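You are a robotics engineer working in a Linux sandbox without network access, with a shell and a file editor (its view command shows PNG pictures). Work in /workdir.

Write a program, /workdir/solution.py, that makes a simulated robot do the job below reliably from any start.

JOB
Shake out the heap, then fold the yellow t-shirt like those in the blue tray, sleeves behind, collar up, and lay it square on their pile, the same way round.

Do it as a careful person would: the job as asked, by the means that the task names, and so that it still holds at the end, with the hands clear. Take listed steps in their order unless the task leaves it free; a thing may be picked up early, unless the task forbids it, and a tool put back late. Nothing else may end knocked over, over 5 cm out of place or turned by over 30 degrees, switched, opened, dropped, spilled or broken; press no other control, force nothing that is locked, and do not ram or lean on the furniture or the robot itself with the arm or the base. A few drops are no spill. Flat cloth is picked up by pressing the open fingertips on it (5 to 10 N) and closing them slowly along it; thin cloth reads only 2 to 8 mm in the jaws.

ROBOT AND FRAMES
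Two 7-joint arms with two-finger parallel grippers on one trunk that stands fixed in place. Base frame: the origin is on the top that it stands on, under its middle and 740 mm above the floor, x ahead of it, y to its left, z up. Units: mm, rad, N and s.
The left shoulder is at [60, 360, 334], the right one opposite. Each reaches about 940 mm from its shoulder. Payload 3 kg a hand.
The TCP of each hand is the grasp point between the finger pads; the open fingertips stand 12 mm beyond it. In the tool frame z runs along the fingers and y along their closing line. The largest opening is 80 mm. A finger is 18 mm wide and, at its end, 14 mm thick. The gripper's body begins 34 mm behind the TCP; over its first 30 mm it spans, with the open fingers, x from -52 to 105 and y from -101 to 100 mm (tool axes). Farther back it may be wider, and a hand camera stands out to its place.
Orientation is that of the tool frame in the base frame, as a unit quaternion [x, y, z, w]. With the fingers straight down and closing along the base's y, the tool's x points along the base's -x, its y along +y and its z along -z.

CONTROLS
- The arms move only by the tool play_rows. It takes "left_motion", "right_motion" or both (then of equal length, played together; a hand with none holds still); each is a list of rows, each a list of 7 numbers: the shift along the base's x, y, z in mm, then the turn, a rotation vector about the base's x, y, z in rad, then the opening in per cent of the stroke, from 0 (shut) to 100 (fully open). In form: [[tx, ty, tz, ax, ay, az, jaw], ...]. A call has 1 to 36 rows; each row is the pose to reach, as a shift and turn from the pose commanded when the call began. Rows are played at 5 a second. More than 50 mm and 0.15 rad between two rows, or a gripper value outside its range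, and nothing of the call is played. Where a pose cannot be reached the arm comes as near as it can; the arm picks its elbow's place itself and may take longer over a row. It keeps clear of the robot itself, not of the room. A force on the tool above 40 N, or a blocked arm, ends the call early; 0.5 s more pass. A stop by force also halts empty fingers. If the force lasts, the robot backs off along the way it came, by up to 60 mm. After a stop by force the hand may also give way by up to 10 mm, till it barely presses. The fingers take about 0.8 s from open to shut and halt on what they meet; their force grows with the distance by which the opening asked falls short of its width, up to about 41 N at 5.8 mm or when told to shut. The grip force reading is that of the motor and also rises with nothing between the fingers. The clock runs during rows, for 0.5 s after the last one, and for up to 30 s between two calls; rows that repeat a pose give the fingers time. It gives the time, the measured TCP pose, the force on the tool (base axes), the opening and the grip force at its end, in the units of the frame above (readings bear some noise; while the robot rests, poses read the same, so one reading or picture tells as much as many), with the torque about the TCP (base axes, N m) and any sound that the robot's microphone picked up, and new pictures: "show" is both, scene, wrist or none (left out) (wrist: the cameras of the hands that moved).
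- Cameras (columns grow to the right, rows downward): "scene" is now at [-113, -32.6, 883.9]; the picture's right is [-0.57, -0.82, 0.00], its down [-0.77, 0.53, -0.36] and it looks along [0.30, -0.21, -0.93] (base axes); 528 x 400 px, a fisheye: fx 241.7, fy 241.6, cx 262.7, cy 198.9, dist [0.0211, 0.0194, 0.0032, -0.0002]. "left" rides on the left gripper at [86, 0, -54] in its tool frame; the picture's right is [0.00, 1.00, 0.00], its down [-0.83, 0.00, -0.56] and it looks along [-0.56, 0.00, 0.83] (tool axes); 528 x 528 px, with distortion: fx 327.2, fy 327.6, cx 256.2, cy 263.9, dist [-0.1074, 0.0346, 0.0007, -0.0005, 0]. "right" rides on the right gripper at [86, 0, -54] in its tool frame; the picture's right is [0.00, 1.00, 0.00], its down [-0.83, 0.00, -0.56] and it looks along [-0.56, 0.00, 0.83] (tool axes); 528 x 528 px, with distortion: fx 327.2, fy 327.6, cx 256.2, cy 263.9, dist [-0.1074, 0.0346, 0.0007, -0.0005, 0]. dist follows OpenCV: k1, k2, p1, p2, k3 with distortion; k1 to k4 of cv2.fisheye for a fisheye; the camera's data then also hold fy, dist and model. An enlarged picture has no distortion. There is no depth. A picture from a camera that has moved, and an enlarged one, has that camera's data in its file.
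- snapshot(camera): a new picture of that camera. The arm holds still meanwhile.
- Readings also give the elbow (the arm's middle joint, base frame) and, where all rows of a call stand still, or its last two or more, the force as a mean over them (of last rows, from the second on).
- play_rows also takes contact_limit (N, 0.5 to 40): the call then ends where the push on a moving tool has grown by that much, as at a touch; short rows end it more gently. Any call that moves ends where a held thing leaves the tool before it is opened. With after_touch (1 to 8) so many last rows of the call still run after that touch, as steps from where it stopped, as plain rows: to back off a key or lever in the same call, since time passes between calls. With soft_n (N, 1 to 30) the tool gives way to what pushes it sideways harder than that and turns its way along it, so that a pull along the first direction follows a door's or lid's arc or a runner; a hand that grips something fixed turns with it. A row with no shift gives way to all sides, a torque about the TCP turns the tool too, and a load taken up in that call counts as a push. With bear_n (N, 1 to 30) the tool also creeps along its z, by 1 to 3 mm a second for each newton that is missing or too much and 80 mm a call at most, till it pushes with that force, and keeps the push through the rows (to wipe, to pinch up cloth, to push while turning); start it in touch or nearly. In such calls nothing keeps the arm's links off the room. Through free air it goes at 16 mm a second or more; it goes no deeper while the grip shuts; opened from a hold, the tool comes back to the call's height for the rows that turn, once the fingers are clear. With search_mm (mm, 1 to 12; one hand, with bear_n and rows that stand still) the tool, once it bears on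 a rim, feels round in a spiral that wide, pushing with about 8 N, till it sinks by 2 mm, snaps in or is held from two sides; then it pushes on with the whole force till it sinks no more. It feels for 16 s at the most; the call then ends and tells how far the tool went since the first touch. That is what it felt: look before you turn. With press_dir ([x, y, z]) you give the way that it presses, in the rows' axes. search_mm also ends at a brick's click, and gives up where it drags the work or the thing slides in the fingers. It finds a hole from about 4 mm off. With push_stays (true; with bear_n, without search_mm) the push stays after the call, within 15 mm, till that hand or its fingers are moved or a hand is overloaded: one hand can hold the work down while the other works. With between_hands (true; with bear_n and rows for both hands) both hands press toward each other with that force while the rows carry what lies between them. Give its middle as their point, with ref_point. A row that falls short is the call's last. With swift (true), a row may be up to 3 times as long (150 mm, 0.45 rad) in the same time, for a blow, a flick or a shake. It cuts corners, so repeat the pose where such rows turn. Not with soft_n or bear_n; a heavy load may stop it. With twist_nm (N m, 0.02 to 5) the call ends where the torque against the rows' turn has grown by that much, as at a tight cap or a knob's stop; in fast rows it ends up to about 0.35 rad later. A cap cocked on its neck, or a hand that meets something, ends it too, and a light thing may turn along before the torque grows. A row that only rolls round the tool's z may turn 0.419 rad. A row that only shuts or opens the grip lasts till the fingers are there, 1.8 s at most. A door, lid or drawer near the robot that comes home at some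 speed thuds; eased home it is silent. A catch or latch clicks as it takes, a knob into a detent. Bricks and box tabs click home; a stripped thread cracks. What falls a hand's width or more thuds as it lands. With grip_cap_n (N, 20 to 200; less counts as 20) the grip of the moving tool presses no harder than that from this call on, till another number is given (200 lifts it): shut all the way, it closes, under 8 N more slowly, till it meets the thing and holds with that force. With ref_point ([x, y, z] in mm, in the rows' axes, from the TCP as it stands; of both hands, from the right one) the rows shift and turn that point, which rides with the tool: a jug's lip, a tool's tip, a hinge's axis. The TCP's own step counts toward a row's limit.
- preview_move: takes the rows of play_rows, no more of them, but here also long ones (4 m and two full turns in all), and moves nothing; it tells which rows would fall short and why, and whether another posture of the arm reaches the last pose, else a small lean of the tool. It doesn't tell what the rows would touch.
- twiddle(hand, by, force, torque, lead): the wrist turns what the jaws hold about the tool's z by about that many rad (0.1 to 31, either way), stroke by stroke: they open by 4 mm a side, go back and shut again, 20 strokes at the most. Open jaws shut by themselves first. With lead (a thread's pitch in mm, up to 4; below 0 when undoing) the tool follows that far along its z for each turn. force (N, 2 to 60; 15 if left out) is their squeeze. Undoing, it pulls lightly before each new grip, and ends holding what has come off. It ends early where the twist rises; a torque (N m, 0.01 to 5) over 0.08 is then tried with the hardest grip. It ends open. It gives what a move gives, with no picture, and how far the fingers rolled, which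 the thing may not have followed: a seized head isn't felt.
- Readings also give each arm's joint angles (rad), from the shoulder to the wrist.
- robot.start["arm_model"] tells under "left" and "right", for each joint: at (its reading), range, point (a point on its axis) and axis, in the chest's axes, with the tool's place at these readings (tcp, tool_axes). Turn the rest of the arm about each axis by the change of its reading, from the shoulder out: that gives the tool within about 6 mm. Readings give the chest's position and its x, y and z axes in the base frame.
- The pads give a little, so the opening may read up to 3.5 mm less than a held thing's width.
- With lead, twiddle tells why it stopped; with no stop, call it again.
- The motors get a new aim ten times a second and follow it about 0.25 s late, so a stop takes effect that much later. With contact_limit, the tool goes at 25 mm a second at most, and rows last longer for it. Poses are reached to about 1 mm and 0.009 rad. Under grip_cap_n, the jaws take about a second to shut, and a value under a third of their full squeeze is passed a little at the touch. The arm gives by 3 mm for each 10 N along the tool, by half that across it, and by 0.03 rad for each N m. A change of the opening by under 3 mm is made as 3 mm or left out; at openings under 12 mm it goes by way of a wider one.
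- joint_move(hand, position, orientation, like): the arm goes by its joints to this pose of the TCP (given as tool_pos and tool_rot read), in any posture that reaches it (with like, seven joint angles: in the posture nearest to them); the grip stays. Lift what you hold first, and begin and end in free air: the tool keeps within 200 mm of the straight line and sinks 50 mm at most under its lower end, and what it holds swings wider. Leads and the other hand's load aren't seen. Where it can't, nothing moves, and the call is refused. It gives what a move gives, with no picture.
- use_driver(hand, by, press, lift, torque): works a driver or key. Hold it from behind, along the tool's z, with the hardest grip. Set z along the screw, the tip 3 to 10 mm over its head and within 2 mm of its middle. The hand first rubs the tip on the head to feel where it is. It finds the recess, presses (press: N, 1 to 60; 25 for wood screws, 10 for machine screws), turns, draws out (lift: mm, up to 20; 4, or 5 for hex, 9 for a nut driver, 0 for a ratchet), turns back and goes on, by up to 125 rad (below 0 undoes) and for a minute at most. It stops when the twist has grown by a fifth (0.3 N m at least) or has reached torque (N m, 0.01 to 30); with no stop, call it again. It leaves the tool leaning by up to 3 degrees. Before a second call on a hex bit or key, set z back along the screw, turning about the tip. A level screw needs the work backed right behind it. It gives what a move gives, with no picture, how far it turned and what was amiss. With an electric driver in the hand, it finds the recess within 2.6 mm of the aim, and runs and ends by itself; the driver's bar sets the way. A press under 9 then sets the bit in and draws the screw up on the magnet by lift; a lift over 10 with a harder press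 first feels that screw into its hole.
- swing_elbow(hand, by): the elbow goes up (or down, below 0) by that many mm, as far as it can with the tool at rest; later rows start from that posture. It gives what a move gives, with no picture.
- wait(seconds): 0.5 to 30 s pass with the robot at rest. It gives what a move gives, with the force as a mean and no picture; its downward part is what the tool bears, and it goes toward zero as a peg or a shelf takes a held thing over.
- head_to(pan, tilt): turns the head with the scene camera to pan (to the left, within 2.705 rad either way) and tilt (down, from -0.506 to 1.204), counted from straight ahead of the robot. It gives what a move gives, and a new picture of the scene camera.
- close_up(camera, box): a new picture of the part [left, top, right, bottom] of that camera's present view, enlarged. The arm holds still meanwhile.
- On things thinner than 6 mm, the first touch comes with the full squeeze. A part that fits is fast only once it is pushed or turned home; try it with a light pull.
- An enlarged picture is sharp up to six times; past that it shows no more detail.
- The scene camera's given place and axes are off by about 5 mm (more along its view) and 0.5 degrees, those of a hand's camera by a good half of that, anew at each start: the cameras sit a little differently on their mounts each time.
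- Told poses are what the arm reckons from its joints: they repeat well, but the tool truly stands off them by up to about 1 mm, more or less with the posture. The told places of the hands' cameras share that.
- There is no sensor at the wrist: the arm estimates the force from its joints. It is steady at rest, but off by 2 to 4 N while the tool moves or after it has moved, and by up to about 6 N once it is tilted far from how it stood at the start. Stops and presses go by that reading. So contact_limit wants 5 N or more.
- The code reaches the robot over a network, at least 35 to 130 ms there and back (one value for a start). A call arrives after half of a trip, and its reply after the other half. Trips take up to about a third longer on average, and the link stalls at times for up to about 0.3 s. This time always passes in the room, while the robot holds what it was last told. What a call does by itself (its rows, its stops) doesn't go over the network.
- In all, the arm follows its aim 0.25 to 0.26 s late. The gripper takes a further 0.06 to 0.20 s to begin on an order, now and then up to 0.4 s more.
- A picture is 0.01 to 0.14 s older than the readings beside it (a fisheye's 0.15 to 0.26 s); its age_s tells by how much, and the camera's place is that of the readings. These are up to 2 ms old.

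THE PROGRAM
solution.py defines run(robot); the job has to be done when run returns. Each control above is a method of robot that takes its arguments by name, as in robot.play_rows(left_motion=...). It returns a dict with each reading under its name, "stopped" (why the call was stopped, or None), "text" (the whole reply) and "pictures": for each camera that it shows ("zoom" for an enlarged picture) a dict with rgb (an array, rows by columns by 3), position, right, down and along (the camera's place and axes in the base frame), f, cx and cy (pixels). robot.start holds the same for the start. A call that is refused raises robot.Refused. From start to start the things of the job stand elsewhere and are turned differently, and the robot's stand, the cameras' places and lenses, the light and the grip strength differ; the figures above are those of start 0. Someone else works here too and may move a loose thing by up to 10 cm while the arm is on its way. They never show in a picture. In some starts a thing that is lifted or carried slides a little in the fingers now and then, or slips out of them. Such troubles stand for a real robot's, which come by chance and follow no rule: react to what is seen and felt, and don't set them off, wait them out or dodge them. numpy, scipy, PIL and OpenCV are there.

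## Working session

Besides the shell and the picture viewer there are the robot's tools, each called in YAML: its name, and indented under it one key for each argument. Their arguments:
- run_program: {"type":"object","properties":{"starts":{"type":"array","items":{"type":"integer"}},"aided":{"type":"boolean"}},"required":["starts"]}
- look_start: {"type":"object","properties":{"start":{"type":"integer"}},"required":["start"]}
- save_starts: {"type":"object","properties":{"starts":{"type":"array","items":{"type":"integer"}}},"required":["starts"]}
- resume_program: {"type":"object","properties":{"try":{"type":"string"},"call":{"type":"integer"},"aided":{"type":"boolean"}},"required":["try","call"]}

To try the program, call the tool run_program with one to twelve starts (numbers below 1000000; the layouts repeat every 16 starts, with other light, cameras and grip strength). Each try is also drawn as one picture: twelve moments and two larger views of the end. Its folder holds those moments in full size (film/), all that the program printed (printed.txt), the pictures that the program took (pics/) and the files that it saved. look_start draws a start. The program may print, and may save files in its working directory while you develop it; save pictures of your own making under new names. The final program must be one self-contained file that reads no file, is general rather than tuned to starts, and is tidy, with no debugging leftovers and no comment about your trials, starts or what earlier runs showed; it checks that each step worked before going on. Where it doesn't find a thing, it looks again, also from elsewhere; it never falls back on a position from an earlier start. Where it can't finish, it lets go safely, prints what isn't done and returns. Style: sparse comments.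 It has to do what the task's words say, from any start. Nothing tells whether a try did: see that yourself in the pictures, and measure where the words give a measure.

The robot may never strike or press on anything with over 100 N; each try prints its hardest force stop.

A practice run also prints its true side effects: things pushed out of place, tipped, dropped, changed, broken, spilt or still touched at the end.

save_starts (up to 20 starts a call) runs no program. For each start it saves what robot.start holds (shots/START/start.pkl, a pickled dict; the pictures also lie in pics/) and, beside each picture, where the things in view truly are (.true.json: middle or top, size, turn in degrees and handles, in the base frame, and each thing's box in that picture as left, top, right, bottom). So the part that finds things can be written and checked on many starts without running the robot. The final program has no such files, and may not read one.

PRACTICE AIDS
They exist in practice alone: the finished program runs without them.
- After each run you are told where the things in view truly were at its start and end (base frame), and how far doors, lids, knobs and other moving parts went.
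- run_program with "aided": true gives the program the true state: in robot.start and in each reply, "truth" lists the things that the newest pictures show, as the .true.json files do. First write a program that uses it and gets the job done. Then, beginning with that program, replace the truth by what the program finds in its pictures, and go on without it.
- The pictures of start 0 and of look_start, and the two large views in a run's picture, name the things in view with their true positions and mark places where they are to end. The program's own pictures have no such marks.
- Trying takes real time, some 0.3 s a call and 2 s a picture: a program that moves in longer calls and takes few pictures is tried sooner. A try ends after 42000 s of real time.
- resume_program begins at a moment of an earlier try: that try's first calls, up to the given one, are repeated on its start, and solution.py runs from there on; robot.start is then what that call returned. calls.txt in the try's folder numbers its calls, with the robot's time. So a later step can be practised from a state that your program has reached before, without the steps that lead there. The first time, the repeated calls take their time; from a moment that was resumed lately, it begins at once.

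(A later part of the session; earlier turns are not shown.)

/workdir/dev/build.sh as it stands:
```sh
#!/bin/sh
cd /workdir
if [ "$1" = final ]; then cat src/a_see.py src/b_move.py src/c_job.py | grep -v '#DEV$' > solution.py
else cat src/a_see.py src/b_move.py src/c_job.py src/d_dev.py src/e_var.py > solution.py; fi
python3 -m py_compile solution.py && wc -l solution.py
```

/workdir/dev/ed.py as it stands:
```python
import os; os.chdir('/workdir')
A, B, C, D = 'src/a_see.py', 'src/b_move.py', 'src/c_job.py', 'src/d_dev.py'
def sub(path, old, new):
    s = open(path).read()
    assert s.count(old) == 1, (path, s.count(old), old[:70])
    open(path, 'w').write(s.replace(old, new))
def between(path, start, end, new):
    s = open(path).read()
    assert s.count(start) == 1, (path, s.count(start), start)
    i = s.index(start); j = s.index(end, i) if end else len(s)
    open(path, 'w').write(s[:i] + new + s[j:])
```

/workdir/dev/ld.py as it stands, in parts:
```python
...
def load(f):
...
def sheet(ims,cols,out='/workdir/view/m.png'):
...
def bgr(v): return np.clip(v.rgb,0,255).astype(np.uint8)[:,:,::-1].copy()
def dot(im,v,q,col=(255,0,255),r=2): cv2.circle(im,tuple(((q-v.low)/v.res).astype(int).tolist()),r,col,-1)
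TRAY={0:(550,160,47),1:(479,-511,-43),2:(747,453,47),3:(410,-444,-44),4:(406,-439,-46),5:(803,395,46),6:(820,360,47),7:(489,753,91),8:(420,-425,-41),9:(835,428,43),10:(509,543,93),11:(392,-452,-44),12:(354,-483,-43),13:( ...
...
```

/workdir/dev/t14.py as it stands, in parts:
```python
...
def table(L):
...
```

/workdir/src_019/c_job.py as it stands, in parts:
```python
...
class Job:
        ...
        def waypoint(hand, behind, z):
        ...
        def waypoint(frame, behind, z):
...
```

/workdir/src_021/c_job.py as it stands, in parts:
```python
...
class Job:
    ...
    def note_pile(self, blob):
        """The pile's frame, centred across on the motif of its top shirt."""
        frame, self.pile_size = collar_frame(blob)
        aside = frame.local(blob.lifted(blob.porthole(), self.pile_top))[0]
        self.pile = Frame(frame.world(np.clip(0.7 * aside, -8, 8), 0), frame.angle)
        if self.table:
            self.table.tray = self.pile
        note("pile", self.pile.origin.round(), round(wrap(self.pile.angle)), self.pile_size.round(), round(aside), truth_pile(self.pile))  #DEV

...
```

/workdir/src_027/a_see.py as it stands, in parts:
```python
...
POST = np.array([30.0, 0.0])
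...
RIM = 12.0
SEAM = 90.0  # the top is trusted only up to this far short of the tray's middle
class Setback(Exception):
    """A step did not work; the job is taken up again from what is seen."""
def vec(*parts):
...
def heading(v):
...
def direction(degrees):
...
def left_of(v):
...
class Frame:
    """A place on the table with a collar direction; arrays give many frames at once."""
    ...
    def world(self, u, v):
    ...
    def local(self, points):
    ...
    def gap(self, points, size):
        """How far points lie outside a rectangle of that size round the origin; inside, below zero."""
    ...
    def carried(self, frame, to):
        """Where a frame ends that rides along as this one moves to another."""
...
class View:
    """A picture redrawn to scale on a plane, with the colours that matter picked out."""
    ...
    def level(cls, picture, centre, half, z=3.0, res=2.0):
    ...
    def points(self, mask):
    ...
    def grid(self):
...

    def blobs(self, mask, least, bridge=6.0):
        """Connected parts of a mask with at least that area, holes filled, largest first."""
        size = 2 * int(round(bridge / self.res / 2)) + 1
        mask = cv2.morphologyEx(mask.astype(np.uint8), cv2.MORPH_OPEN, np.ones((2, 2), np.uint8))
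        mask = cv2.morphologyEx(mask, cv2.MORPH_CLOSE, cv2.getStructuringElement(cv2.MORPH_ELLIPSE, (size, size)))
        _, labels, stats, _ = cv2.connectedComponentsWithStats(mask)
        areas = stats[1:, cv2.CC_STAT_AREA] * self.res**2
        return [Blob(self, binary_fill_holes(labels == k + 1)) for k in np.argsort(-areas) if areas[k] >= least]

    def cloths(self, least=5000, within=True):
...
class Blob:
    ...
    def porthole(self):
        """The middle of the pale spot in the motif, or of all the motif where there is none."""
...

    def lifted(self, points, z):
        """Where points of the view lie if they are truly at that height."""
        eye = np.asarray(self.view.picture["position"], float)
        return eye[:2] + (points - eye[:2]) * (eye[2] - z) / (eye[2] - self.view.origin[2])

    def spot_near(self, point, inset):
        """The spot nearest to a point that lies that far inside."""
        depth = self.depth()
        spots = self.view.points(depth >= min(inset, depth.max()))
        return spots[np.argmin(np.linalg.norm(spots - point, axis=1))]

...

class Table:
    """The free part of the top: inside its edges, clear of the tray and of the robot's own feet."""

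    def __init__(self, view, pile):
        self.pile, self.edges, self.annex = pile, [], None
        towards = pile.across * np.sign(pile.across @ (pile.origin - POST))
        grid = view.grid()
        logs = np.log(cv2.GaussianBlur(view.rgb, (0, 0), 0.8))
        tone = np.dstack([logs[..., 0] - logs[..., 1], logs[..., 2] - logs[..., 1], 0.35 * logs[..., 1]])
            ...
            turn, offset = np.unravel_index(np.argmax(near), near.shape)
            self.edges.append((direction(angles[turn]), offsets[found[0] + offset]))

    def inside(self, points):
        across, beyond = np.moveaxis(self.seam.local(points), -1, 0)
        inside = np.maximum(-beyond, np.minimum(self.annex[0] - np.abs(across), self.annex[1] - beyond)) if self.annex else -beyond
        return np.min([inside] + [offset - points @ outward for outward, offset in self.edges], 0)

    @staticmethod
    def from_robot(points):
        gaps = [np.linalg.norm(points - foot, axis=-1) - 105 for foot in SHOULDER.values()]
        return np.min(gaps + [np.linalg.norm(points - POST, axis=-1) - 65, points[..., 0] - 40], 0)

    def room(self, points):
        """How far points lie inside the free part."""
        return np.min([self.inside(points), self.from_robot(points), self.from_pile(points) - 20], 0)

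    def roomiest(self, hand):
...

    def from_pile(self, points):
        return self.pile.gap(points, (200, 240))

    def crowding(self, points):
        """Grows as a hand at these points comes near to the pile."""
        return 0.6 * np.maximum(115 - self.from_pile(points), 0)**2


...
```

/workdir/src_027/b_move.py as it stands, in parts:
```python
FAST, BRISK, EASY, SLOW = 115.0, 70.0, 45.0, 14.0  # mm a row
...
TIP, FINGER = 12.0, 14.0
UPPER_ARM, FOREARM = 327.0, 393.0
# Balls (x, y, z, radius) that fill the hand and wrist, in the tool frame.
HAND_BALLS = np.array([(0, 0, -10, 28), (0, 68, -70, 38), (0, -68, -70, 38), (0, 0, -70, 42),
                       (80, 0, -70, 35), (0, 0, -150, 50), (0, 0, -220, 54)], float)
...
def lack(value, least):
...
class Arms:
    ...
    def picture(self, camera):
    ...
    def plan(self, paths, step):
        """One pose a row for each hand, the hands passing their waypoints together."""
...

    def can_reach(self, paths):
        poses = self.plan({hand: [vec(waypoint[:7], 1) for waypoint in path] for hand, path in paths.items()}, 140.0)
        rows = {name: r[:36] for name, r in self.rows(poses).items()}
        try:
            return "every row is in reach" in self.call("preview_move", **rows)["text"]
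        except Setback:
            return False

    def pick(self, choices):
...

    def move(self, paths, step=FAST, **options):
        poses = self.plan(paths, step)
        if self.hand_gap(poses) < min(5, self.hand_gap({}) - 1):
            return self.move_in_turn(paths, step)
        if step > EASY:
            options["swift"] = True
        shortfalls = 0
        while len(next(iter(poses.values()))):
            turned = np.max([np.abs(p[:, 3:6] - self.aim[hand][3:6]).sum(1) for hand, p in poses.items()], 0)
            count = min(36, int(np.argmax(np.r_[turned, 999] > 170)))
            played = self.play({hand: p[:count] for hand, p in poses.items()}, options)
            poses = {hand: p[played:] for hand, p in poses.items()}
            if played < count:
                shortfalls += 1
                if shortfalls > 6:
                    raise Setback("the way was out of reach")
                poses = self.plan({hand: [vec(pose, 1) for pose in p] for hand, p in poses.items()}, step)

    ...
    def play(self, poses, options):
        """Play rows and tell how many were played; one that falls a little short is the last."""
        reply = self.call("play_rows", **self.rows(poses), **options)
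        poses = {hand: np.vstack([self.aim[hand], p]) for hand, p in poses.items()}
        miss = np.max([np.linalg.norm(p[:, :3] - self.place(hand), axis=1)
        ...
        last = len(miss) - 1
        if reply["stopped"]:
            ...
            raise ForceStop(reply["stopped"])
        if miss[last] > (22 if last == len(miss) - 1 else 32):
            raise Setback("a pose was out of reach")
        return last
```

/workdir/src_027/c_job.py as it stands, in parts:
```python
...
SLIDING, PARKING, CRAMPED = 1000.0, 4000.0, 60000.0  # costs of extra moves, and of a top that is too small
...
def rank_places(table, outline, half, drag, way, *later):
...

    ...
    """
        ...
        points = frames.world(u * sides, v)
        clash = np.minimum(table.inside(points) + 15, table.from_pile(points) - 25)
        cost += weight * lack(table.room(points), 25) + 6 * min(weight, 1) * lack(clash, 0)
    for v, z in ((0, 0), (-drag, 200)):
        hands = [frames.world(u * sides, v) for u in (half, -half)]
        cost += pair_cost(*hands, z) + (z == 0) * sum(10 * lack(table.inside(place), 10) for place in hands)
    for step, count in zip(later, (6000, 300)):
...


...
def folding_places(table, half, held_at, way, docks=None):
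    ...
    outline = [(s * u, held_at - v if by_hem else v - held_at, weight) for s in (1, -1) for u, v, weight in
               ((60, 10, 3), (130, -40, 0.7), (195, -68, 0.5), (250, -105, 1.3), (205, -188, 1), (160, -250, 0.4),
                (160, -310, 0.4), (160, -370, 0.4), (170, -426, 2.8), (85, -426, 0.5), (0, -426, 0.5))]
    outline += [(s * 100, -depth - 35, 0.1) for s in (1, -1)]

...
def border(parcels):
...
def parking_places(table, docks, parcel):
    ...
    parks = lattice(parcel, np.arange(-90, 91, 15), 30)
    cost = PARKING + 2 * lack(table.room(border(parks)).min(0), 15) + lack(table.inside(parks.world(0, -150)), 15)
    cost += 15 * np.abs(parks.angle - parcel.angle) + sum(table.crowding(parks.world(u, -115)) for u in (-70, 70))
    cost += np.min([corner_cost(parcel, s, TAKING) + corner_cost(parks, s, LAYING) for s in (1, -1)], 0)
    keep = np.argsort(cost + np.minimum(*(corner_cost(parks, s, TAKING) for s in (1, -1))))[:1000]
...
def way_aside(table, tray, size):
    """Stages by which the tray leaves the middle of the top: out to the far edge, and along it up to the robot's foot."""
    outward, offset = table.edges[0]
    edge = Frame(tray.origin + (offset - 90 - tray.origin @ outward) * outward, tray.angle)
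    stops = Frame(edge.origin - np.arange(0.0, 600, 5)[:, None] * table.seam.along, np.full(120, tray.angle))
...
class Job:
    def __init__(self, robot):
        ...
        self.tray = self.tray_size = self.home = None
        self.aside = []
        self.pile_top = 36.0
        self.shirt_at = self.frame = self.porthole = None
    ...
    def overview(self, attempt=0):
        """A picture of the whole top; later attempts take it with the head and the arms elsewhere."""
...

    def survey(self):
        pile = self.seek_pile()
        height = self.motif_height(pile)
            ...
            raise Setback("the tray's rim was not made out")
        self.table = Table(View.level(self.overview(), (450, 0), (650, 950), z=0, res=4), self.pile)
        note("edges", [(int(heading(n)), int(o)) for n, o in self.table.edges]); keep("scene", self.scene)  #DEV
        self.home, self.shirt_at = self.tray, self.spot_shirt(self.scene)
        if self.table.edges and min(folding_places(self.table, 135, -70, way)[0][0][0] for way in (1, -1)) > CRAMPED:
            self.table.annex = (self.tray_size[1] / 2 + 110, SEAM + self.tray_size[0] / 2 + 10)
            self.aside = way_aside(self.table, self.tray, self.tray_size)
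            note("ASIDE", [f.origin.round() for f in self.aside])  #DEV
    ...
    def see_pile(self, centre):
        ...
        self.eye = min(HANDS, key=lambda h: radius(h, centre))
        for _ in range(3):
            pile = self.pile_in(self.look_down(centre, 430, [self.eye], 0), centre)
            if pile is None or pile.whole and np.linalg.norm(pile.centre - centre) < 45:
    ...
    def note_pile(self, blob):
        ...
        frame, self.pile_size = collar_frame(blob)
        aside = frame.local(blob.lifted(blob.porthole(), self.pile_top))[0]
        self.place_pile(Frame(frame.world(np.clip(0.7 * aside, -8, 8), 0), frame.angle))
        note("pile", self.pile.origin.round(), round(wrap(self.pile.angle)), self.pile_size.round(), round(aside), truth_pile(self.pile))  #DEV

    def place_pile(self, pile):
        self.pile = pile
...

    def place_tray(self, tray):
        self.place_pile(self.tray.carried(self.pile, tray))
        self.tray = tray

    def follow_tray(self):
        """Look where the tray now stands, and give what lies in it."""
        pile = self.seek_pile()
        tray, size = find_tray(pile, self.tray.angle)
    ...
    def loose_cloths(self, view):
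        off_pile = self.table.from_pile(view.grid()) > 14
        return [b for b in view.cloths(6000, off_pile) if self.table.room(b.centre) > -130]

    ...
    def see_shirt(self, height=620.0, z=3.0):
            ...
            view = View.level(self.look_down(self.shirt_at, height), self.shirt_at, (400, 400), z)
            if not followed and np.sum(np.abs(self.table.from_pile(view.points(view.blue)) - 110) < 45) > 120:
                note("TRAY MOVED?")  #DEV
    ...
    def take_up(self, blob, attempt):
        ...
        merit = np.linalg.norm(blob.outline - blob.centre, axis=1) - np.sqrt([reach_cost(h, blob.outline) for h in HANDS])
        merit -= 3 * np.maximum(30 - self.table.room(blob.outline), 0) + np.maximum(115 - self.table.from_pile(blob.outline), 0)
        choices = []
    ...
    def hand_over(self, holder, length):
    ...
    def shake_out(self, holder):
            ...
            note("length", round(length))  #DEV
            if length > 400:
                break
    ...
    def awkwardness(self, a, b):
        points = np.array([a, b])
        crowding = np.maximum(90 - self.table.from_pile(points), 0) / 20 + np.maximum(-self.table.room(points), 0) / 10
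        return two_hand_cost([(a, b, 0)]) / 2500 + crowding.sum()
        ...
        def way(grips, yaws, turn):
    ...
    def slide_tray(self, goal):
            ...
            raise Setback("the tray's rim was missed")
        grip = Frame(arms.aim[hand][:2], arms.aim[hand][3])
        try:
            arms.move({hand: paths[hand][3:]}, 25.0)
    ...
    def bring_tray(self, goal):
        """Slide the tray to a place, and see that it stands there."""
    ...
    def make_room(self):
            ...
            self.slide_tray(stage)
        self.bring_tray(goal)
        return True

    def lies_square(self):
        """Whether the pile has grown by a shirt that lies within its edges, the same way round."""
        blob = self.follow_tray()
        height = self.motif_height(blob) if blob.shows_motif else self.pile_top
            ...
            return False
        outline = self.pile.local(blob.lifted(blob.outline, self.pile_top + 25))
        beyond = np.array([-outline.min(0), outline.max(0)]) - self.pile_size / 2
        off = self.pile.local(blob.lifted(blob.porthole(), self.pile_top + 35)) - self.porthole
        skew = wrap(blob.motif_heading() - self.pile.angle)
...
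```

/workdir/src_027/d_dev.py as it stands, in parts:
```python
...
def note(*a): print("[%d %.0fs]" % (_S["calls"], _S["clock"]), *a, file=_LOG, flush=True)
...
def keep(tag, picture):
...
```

```bash
cd /workdir; for f in runs/025_start*/log.txt runs/026_start*/log.txt runs/027_start*/log.txt; do if grep -q "\] parcel" $f; then echo "== $f" | sed 's/runs.//;s/.log.txt//'; grep -A30 "\] strip" $f | grep "\] strip\|\] parcel\|\] gaps\|FINAL\|TRUE" | sed 's/^\[[^]]*\] //; s/ at \[.*//; s/ piles.*//; s/final height [0-9.]* //; s/ hull.*//' | cut -c1-150 | tr '\n' '|' | tr -s ' '; echo;  grep "FINAL\|TRUE" $f | sed 's/^\[[^]]*\] //; s/ piles.*//; s/final height [0-9.]* //; s/ hull.*//' | tr '\n' '|' | tr -s ' '; echo; fi; done 2>/dev/null | grep -v '^$' | cut -c1-330
```

```text
== 025_start65
strip [191. 444.] 0.92|gaps [3.4, 2.5]|parcel [201. 228.] 0.9 [ 6. -24.]|gaps [7.1, 6.8]|
final height None TRUE centre [-10. -9.] corners [[-106, -99], [75, -105], [94, 93], [-110, 91]] neck [-13. 97.] top 78.0|
== 025_start66
strip [191. 447.] 0.94|gaps [0.0, 1.5]|gaps [3.0, 1.5]|parcel [199. 222.] 0.91 [ 0. -20.]|gaps [8.2, 8.7]|strip [188. 441.] 0.93|gaps [3.6, 3.8]|strip [188. 449.] 0.93|gaps [1.3, 3.4]|strip [191. 218.] 0.9|gaps [4.6]|
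== 025_start67
strip [180. 438.] 0.91|gaps [2.6, 0.0]|gaps [2.6, 5.3]|strip [180. 215.] 0.91|gaps [5.6]|strip [185. 436.] 0.91|gaps [3.6, 2.3]|parcel [192. 227.] 0.89 [ -6. -29.]|gaps [7.9, 6.9]|
TRUE centre [-13. -4.] corners [[-97, -109], [95, -51], [27, 127], [-102, 109]] neck [-52. 117.] top 80.0|FINAL middle [ -4. -70.] grown [ 34. -139.] off [-8. 38.] skew 177|
== 025_start68
strip [181. 435.] 0.91|gaps [3.5, 0.0]|gaps [3.5, 3.6]|parcel [192. 216.] 0.92 [ -5. -29.]|strip [190. 432.] 0.94|gaps [3.4, 0.0]|gaps [3.2, 3.8]|parcel [189. 208.] 0.93 [ 7. -25.]|
== 025_start69
strip [183. 440.] 0.95|gaps [3.7, 3.5]|parcel [192. 228.] 0.91 [ -2. -27.]|
TRUE centre [ 2. -20.] corners [[-87, -108], [90, -113], [87, 92], [-91, 86]] neck [ 7. 92.] top 82.0|FINAL middle [ 1. -6.] grown [20. 13.] off [-1. 3.] skew -3|
== 025_start70
strip [183. 435.] 0.91|gaps [0.3, 2.3]|gaps [3.6, 2.2]|parcel [187. 223.] 0.89 [ 12. -27.]|
TRUE centre [ -8. -14.] corners [[-95, -105], [74, -112], [97, 81], [-82, 90]] neck [12. 86.] top 82.0|FINAL middle [ 1. -7.] grown [20. 7.] off [-9. -2.] skew -6|
== 025_start71
strip [187. 447.] 0.95|gaps [1.9, 2.6]|parcel [195. 218.] 0.94 [ -1. -46.]|
final height None TRUE centre [ -6. -12.] corners [[-91, -104], [92, -100], [83, 107], [-110, 99]] neck [-19. 102.] top 78.0|
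== 025_start72
strip [193. 440.] 0.91|gaps [2.9, 3.8]|parcel [191. 229.] 0.89 [ -6. -22.]|gaps [8.1, 5.0]|
TRUE centre [ -4. -10.] corners [[-97, -100], [74, -99], [82, 101], [-90, 98]] neck [-14. 100.] top 81.0|FINAL middle [4. 5.] grown [30. 14.] off [-1. -3.] skew -4|
== 025_start75
strip [188. 440.] 0.94|gaps [2.2, 0.0]|gaps [2.2, 4.7]|strip [193. 218.] 0.92|gaps [4.7]|strip [186. 436.] 0.94|gaps [2.5, 3.8]|parcel [195. 207.] 0.91 [15. -8.]|gaps [4.9, 9.7]|
== 025_start77
strip [185. 438.] 0.93|gaps [0.0, 3.6]|gaps [2.7, 3.6]|parcel [189. 213.] 0.93 [ -9. -18.]|
TRUE centre [ 6. -14.] corners [[-85, -106], [84, -122], [101, 86], [-93, 89]] neck [ 3. 90.] top 82.0|FINAL middle [ 12. -10.] grown [26. 14.] off [-2. -3.] skew 0|
== 025_start78
strip [188. 442.] 0.93|gaps [3.8, 2.8]|parcel [194. 225.] 0.89 [ -0. -26.]|
TRUE centre [ -5. -12.] corners [[-99, -104], [78, -110], [89, 89], [-98, 86]] neck [-6. 97.] top 84.0|FINAL middle [-0. -5.] grown [17. 11.] off [-11. 7.] skew -3|
== 027_start76
strip [182. 441.] 0.91|gaps [7.0, 3.9]|parcel [193. 231.] 0.83 [ 11. -21.]|gaps [7.3, 8.3]|
TRUE centre [ 1. -1.] corners [[-87, -97], [83, -98], [86, 106], [-94, 106]] neck [ 13. 114.] top 81.0|FINAL beyond [[-5.0, -11.0], [1.0, 10.0]] off [ 0. 10.] skew -2|
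== 027_start79
strip [193. 432.] 0.88|gaps [5.3, 2.3]|parcel [225. 210.] 0.82 [ -8. -13.]|
== 027_start81
strip [206. 437.] 0.85|gaps [3.7, 3.9]|parcel [201. 223.] 0.87 [ -5. -23.]|gaps [6.3, 7.7]|strip [195. 446.] 0.88|gaps [2.8, 3.1]|parcel [200. 209.] 0.92 [-10. -35.]|gaps [6.0, 8.0]|
== 027_start83
strip [178. 428.] 0.94|gaps [3.8, 4.7]|parcel [180. 218.] 0.87 [ -7. -15.]|gaps [8.3, 7.8]|
TRUE centre [ -7. -12.] corners [[-94, -106], [76, -109], [70, 97], [-108, 89]] neck [-12. 103.] top 85.0|FINAL beyond [[11.0, 0.0], [-9.0, -1.0]] off [-5. -6.] skew -2|
== 027_start84
strip [168. 439.] 0.93|gaps [3.9, 3.6]|parcel [170. 208.] 0.93 [ 8. -22.]|
TRUE centre [ 1. -5.] corners [[75, -107], [90, 106], [-87, 95], [-78, -92]] neck [ 3. 104.] top 86.0|FINAL beyond [[-2.0, -4.0], [-0.0, 7.0]] off [2. 5.] skew -2|
== 027_start85
strip [199. 434.] 0.86|gaps [5.9, 4.9]|parcel [192. 215.] 0.89 [ -5. -25.]|
TRUE centre [-11. 7.] corners [[-95, -89], [77, -91], [77, 116], [-103, 104]] neck [-23. 115.] top 81.0|FINAL beyond [[12.0, -10.0], [5.0, 12.0]] off [-7. 16.] skew -1|
== 027_start87
strip [175. 437.] 0.92|gaps [5.1, 3.1]|parcel [179. 209.] 0.91 [ 1. -13.]|
TRUE centre [ 4. -11.] corners [[72, -113], [96, 88], [-76, 101], [-92, -100]] neck [-1. 97.] top 92.0|FINAL beyond [[-5.0, -1.0], [2.0, -5.0]] off [-3. 3.] skew 0|
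== 027_start88
strip [179. 434.] 0.94|gaps [0.0, 3.4]|gaps [4.4, 3.4]|parcel [177. 207.] 0.89 [ 11. -20.]|
TRUE centre [-7. -2.] corners [[-96, -94], [72, -108], [97, 98], [-96, 99]] neck [ -2. 108.] top 84.0|FINAL beyond [[4.0, -6.0], [4.0, 5.0]] off [-3. 4.] skew -4|
== 027_start89
strip [184. 438.] 0.96|gaps [3.6, 2.3]|parcel [190. 204.] 0.93 [ -1. -37.]|gaps [6.7, 7.4]|
TRUE centre [-1. -7.] corners [[86, -102], [92, 99], [-77, 103], [-101, -96]] neck [ -1. 100.] top 82.0|FINAL beyond [[11.0, -7.0], [13.0, -3.0]] off [-1. 2.] skew -5|
== 027_start91
strip [188. 442.] 0.93|gaps [4.2, 3.8]|parcel [194. 223.] 0.92 [ -5. -35.]|
TRUE centre [ 5. 31.] corners [[97, -44], [104, 131], [-73, 154], [-72, -80]] neck [ -3. 106.] top 82.0|FINAL beyond [[11.0, -10.0], [34.0, 26.0]] off [ 8. -1.] skew -1|
```

```bash
cd /workdir; grep -l "TRAY MOVED" runs/*/log.txt; grep -h " moved " runs/02[5-7]*/log.txt | sed 's/.*moved//' | awk '{gsub(/[][]/,""); if ($1*$1+$2*$2>100) print}' | tr '\n' '|'; echo; ls runs/027_start76 | grep -v "png\|pkl"; cat runs/027_start76/printed.txt
```

```text
 9. 6. -2.0| 9. 5. -0.2|
calls.txt
film
log.txt
pics
printed.txt
solution.py
```

```bash
cd /workdir/dev; grep "tray \[\|pile \[" ../runs/027_start79/log.txt | cut -c1-150; cat > t20.py <<'E'
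from ld import *
ims=[]
for k in (114,173,216):
    v=S.View.level(load(f'/workdir/runs/027_start79/k{k}_shirt.pkl'),(330,-120),(200,200),3,1.0)
    im=bgr(v); T=S.Frame((284,-251),130)
    g=v.grid(); im[np.abs(T.gap(g,(230,290)))<0.7]=(0,0,255); im[np.abs(S.Frame((286,-246),131).gap(g,(200,240))-14)<0.7]=(0,255,0)
    for b in v.cloths(6000): 
        for q in b.outline[::2]: dot(im,v,q,(255,255,255),0)
    ims.append(np.ascontiguousarray(np.rot90(im)[:,::-1]))
sheet(ims,3)
E
python3 t20.py
```

```text
[8 10s] pile [527. 112.] 132 [183. 222.] 1 ('err', array([-6., -1.]), -0.2)
[31 42s] tray [ 400. -144.] 130 [227. 286.] moved [ 8. -1.] -1.0
[42 53s] tray [ 289. -247.] 130 [227. 286.] moved [4. 1.] -1.1
[252 386s] tray [ 284. -247.] 132 [227. 286.] moved [-4.  4.] 2.1
[252 386s] pile [ 296. -241.] 142 [180. 219.] 0 ('err', array([ 5., -2.]), 0.0)
```

View /workdir/view/m.png

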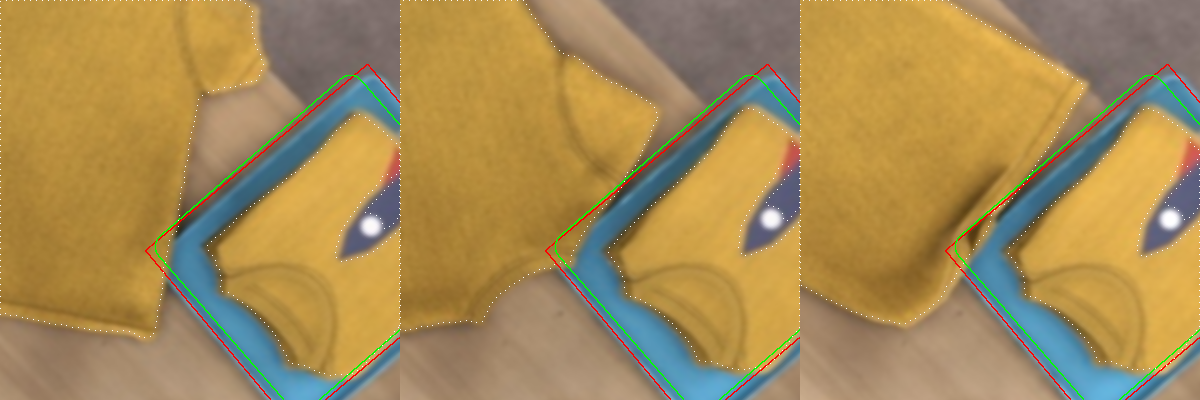

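```bash
cd /workdir; cat > dev/e28.py <<'E'
import sys; sys.path.insert(0,'/workdir/dev')
from ed import *
# ---- a_see
sub(A,'''    def blobs(self, mask, least, bridge=6.0):''','''    def lifted(self, points, z):
        """Where points of a level view lie if they are truly at that height."""
        eye = np.asarray(self.picture["position"], float)
        return eye[:2] + (points - eye[:2]) * (eye[2] - z) / (eye[2] - self.origin[2])

    def blobs(self, mask, least, bridge=6.0):''')
between(A,'''    def lifted(self, points, z):
        """Where points of the view lie''','    def spot_near','')
between(A,'class Table:','    @staticmethod\n    def from_robot','''def table_edge(view, region, angles, offsets):
    """The nearest long, sharp, straight border of the wood in a region, as (outward, offset); it faces about one of those ways."""
    grid = view.grid()
    logs = np.log(cv2.GaussianBlur(view.rgb, (0, 0), 0.8))
    tone = np.dstack([logs[..., 0] - logs[..., 1], logs[..., 2] - logs[..., 1], 0.35 * logs[..., 1]])
    things = cv2.dilate((view.yellow | view.blue | ~view.seen).astype(np.uint8), np.ones((9, 9), np.uint8)) > 0
    sample = ~things & (np.abs(grid[..., 0] - 290) < 140) & (np.abs(grid[..., 1]) < 170)
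    wood = region & ~things & (np.linalg.norm(tone[..., :2] - np.median(tone[sample][:, :2], 0), axis=-1) < 0.1)
    layers, run = np.dstack([tone, wood]).astype(np.float32), np.arange(-800.0, 800, 8)
    for contrast, angle in product((0.05, 0.035, 0.025), angles):
        outwards, score = direction(angle + np.arange(-7, 7.1, 1)), []
        for outward in outwards:
            where = (offsets[:, None, None] * outward + run[:, None] * left_of(outward) - view.low) / view.res
            band = cv2.remap(layers, *np.moveaxis(where.astype(np.float32), -1, 0), cv2.INTER_LINEAR)
            wooden = band[:-6, :, 3] > 0.9
            sharp = np.sum(wooden & (np.linalg.norm((band[2:-4] - band[6:])[..., :3], axis=-1) > contrast), 1)
            score.append(sharp * (sharp > 0.55 * (wooden.sum(1) + 8)))
        found = np.flatnonzero(np.max(score, 0) >= 22)
        if len(found):
            near = np.array(score)[:, found[0]:found[0] + 10]
            turn, offset = np.unravel_index(np.argmax(near), near.shape)
            return outwards[turn], offsets[found[0] + offset + 4]
    return None


class Table:
    """The free part of the top: inside its edges, clear of the tray and of the robot's own feet.

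    The tray stands at the top's end, partly on an annex; that is used only once the tray has made way.
    """

    def __init__(self, view, tray, tray_size):
        self.tray, self.tray_size, self.annex = tray, tray_size, None
        towards = tray.across * np.sign(tray.across @ (tray.origin - POST))
        grid = view.grid()
        before_tray = (grid[..., 0] > 140) & ((grid - tray.origin) @ towards < -SEAM)
        self.far_edge = table_edge(view, before_tray, (tray.angle, tray.angle + 180), np.arange(330.0, 850, 4))
        if self.far_edge:
            towards = left_of(self.far_edge[0]) * np.sign(left_of(self.far_edge[0]) @ towards)
        self.seam = Frame(tray.origin - SEAM * towards, heading(towards))

    def open_annex(self, view=None):
        """Count in the place where the tray stood and, given a view of it, what is seen of the top beyond."""
        self.annex = self.tray_size[1] / 2 + 110, SEAM + self.tray_size[0] / 2
        if view:
            start = self.seam.origin @ self.seam.along + self.annex[1] - 36
            alongside = np.abs(self.seam.local(view.grid())[..., 0] - self.seam.local(self.seam.origin)[0]) < 190
            end = table_edge(view, alongside, [self.seam.angle], start + np.arange(0.0, 140, 4))
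            if end:
                self.annex = self.annex[0], end[1] - self.seam.origin @ end[0]

    def inside(self, points):
        across, beyond = np.moveaxis(self.seam.local(points), -1, 0)
        inside = np.maximum(-beyond, np.minimum(self.annex[0] - np.abs(across), self.annex[1] - beyond)) if self.annex else -beyond
        return np.minimum(inside, self.far_edge[1] - points @ self.far_edge[0]) if self.far_edge else inside

''')
sub(A,"np.abs(self.seam.local(view.grid())[..., 0] - self.seam.local(self.seam.origin)[0]) < 190","np.abs(self.seam.local(view.grid())[..., 0]) < 190")
sub(A,"self.from_pile(points) - 20], 0)","self.from_tray(points)], 0)")
sub(A,'''    def from_pile(self, points):
        return self.pile.gap(points, (200, 240))
''','''    def from_tray(self, points):
        return self.tray.gap(points, self.tray_size)
''')
sub(A,"np.maximum(115 - self.from_pile(points), 0)**2","np.maximum(95 - self.from_tray(points), 0)**2")
# ---- b_move
between(B,'    def can_reach(self, paths):','        try:\n            return "every','''    def can_reach(self, paths):
        paths = {hand: [vec(waypoint[:7], 1) for waypoint in path] for hand, path in paths.items()}
        for step in (EASY, BRISK, 100.0, 140.0):
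            poses = self.plan(paths, step)
            if len(next(iter(poses.values()))) <= 36:
                break
        rows = {name: r[:36] for name, r in self.rows(poses).items()}
''')
sub(B,'''    def move(self, paths, step=FAST, **options):
''','''    def move(self, paths, step=FAST, slack=22.0, **options):
        """Follow waypoints; the last has to be reached within the slack."""
''')
sub(B,'''            played = self.play({hand: p[:count] for hand, p in poses.items()}, options)
            poses = {hand: p[played:] for hand, p in poses.items()}
            if played < count:
                shortfalls += 1
                if shortfalls > 6:
                    raise Setback("the way was out of reach")
''','''            played, miss = self.play({hand: p[:count] for hand, p in poses.items()}, options)
            poses = {hand: p[played:] for hand, p in poses.items()}
            shortfalls += played < count
            if miss > (DETOUR if len(next(iter(poses.values()))) else slack) or shortfalls > 9:
                raise Setback("a pose was out of reach")
            if played < count:
''')
sub(B,'"""Play rows and tell how many were played; one that falls a little short is the last."""','"""Play rows; tells how many were played and by how much the last of them fell short."""')
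sub(B,'''        if miss[last] > (22 if last == len(miss) - 1 else 32):
            raise Setback("a pose was out of reach")
        return last''','''        return last, miss[last]''')
sub(B,'''UPPER_ARM, FOREARM''' + ''' = 327.0, 393.0
''','''UPPER_ARM, FOREARM = 327.0, 393.0
DETOUR = 65.0  # how far an arm may fall short of a pose on its way
''')
# ---- c_job
sub(C,'''        clash = np.minimum(table.inside(points) + 15, table.from_pile(points) - 25)
        cost += weight * lack(table.room(points), 25) + 6 * min(weight, 1) * lack(clash, 0)
''','''        cost += weight * lack(table.room(points), 25) + 6 * min(weight, 1) * lack(table.inside(points), -15)
        cost += 60 * min(weight, 0.4) * lack(table.from_tray(points), 20)
''')
sub(C,"sum(10 * lack(table.inside(place), 10) for place in hands)","sum(10 * lack(table.inside(place), 10) + 2 * table.crowding(place) for place in hands)")
sub(C,'''               ((60, 10, 3), (130, -40, 0.7), (195, -68, 0.5), (250, -105, 1.3), (205, -188, 1), (160, -250, 0.4),
                (160, -310, 0.4), (160, -370, 0.4), (170, -426, 2.8), (85, -426, 0.5), (0, -426, 0.5))]''',
'''               ((0, 0, 0.2), (60, 10, 3), (130, -40, 0.7), (195, -68, 0.5), (250, -105, 1.3), (205, -188, 1), (160, -250, 0.4),
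                (160, -310, 0.4), (160, -370, 0.4), (170, -426, 2.8), (115, -426, 0.4), (60, -426, 0.4), (0, -426, 0.2))]''')
sub(C,"outline += [(s * 100, -depth - 35, 0.1) for s in (1, -1)]","outline += [(s * 100, -depth - 35, 0.04) for s in (1, -1)]")
sub(C,'''    cost = PARKING + 2 * lack(table.room(border(parks)).min(0), 15) + lack(table.inside(parks.world(0, -150)), 15)
    cost += 15 * np.abs(parks.angle - parcel.angle) + sum(table.crowding(parks.world(u, -115)) for u in (-70, 70))
''','''    cost = PARKING + 2 * lack(table.room(border(parks)).min(0), 15) + 15 * np.abs(parks.angle - parcel.angle)
    cost += sum(table.crowding(parks.world(u, -115)) + 10 * lack(table.inside(parks.world(u, -135)), 20) for u in (-80, 80))
''')
sub(C,"    outward, offset = table.edges[0]\n","    outward, offset = table.far_edge\n")
sub(C,'''        self.table = Table(View.level(self.overview(), (450, 0), (650, 950), z=0, res=4), self.pile)
        note("edges", [(int(heading(n)), int(o)) for n, o in self.table.edges]); keep("scene", self.scene)  #DEV
''','''        self.table = Table(self.top_view(), self.tray, self.tray_size)
        note("edges", self.table.far_edge); keep("scene", self.scene)  #DEV
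''')
sub(C,'''        if self.table.edges and min(''','''        if self.table.far_edge and min(''')
sub(C,'''            self.table.annex = (self.tray_size[1] / 2 + 110, SEAM + self.tray_size[0] / 2 + 10)
''','''            self.table.open_annex()
''')
sub(C,'''    def survey(self):
''','''    def top_view(self):
        return View.level(self.overview(), (450, 0), (650, 950), z=0, res=4)

    def survey(self):
''')
sub(C,"        self.place_pile(Frame(frame.world(np.clip(0.7 * aside, -8, 8), 0), frame.angle))\n","        self.pile = Frame(frame.world(np.clip(0.7 * aside, -8, 8), 0), frame.angle)\n")
sub(C,"frame.local(blob.lifted(blob.porthole(), self.pile_top))[0]","frame.local(blob.view.lifted(blob.porthole(), self.pile_top))[0]")
between(C,'    def place_pile(self, pile):','    def follow_tray','''    def place_tray(self, tray):
        self.pile = self.tray.carried(self.pile, tray)
        self.tray = self.table.tray = tray
        if not self.slid:
            self.home = tray

''')
sub(C,'''        off_pile = self.table.from_pile(view.grid()) > 14
''','''        off_pile = np.min([self.table.from_tray(view.lifted(view.grid(), z)) for z in (RIM, self.pile_top + 40)], 0) > -6
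''')
sub(C,"np.abs(self.table.from_pile(view.points(view.blue)) - 110) < 45","np.abs(self.table.from_tray(view.points(view.blue)) - 90) < 45")
sub(C,"np.maximum(115 - self.table.from_pile(blob.outline), 0)","np.maximum(95 - self.table.from_tray(blob.outline), 0)")
sub(C,"np.maximum(90 - self.table.from_pile(points), 0) / 20","np.maximum(70 - self.table.from_tray(points), 0) / 20")
sub(C,"blob.lifted(blob.outline, self.pile_top + 25)","blob.view.lifted(blob.outline, self.pile_top + 25)")
sub(C,"blob.lifted(blob.porthole(), self.pile_top + 35)","blob.view.lifted(blob.porthole(), self.pile_top + 35)")
sub(C,'''        self.aside = []
''','''        self.aside, self.slid, self.failed = [], False, []
''')
sub(C,'''        grip = Frame(arms.aim[hand][:2], arms.aim[hand][3])
        try:''','''        grip, self.slid = Frame(arms.aim[hand][:2], arms.aim[hand][3]), True
        try:''')
sub(C,'''        self.bring_tray(goal)
        return True
''','''        self.bring_tray(goal)
        if self.aside:
            self.table.open_annex(self.top_view())
            note("annex", self.table.annex); keep("scene", self.scene)  #DEV
        return True
''')
sub(C,'''        for _ in range(3):
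            holder = self.hand_over(holder, length)''','''        for _ in range(4):
            holder = self.hand_over(holder, length)''')
sub(C,"            if length > 400:","            if length > 412:")
E
python3 dev/e28.py && dev/build.sh && grep -n "from_pile\|\.edges\|place_pile\|blob.lifted" src/*.py
```

```text
1835 solution.py
```

```bash
cd /workdir; grep -h "\] edges" runs/02[2-7]*/log.txt | sed 's/.*edges//' | tr '\n' ' '; echo; cd dev; cat > t21.py <<'E'
from ld import *
import glob,re
for f in sorted(glob.glob('/workdir/runs/02[2-7]*/k0*_scene.pkl')):
    st=int(re.search(r'start(\d+)',f)[1]); L=st%16
    T=S.Frame(TRAY[L][:2],TRAY[L][2]+90.)
    t=S.Table(S.View.level(load(f),(450,0),(650,950),z=0,res=4),T,np.array([228.,288]))
    s=''
    if L in (0,15):
        t.open_annex(); a=t.annex[1]; t.open_annex(S.View.level(load(f),(450,0),(650,950),z=0,res=4)); s='annex %d->%d'%(a,t.annex[1])
    print(L,t.far_edge and (int(S.heading(t.far_edge[0])),int(t.far_edge[1])),s,end=' | ')
E
python3 t21.py
```

```text
 [(44, 546), (-45, 614)]  [(-1, 718), (88, 465)]  [(44, 546), (-45, 499)]  [(-45, 410), (44, 762)]  [(44, 534), (-45, 510)]  [(-45, 526), (44, 761)]  [(-1, 714), (89, 669)]  [(-45, 470), (44, 803)]  [(-1, 714), (89, 453)]  [(-1, 714), (89, 453)]  [(44, 542), (-45, 603)]  [(-46, 402), (43, 766)]  [(45, 550), (-45, 515)]  [(45, 522), (-45, 508)]  [(-45, 518), (44, 757)]  [(-46, 522), (43, 756)]  [(0, 714), (89, 661)]  [(44, 542), (-45, 507)]  [(-45, 466), (44, 800)]  [(45, 534), (-45, 508)]  [(0, 730), (89, 443)]  [(0, 702), (90, 552)]  [(44, 534)]  [(-46, 470)]  [(-44, 534)]  [(45, 538)]  [(-46, 406)]  [(45, 554)]  [(45, 546)]  [(-45, 510)]  [(0, 714)]  [(43, 546)]  [(-45, 466)]  [(44, 558)] 
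1 (46, 542)  | 10 (-1, 722)  | 12 (44, 546)  | 2 (-46, 410)  | 3 (46, 526)  | 5 (-46, 510)  | 7 (-1, 714)  | 9 (-45, 474)  | 13 (-1, 718)  | 13 (-1, 718)  | 1 (46, 538)  | 2 (-46, 402)  | 3 (45, 550)  | 4 (44, 526)  | 5 (-46, 510)  | 6 (-46, 518)  | 7 (0, 710)  | 8 (44, 542)  | 9 (-45, 462)  | 11 (45, 534)  | 13 (-1, 734)  | 14 (0, 698)  | 12 (44, 534)  | 15 (-48, 458) annex 204->270 | 0 (-46, 526) annex 204->204 | 1 (46, 534)  | 2 (-46, 406)  | 3 (44, 558)  | 4 (45, 542)  | 5 (-45, 514)  | 7 (0, 710)  | 8 (43, 550)  | 9 (-45, 466)  | 11 (44, 558)  | 
```

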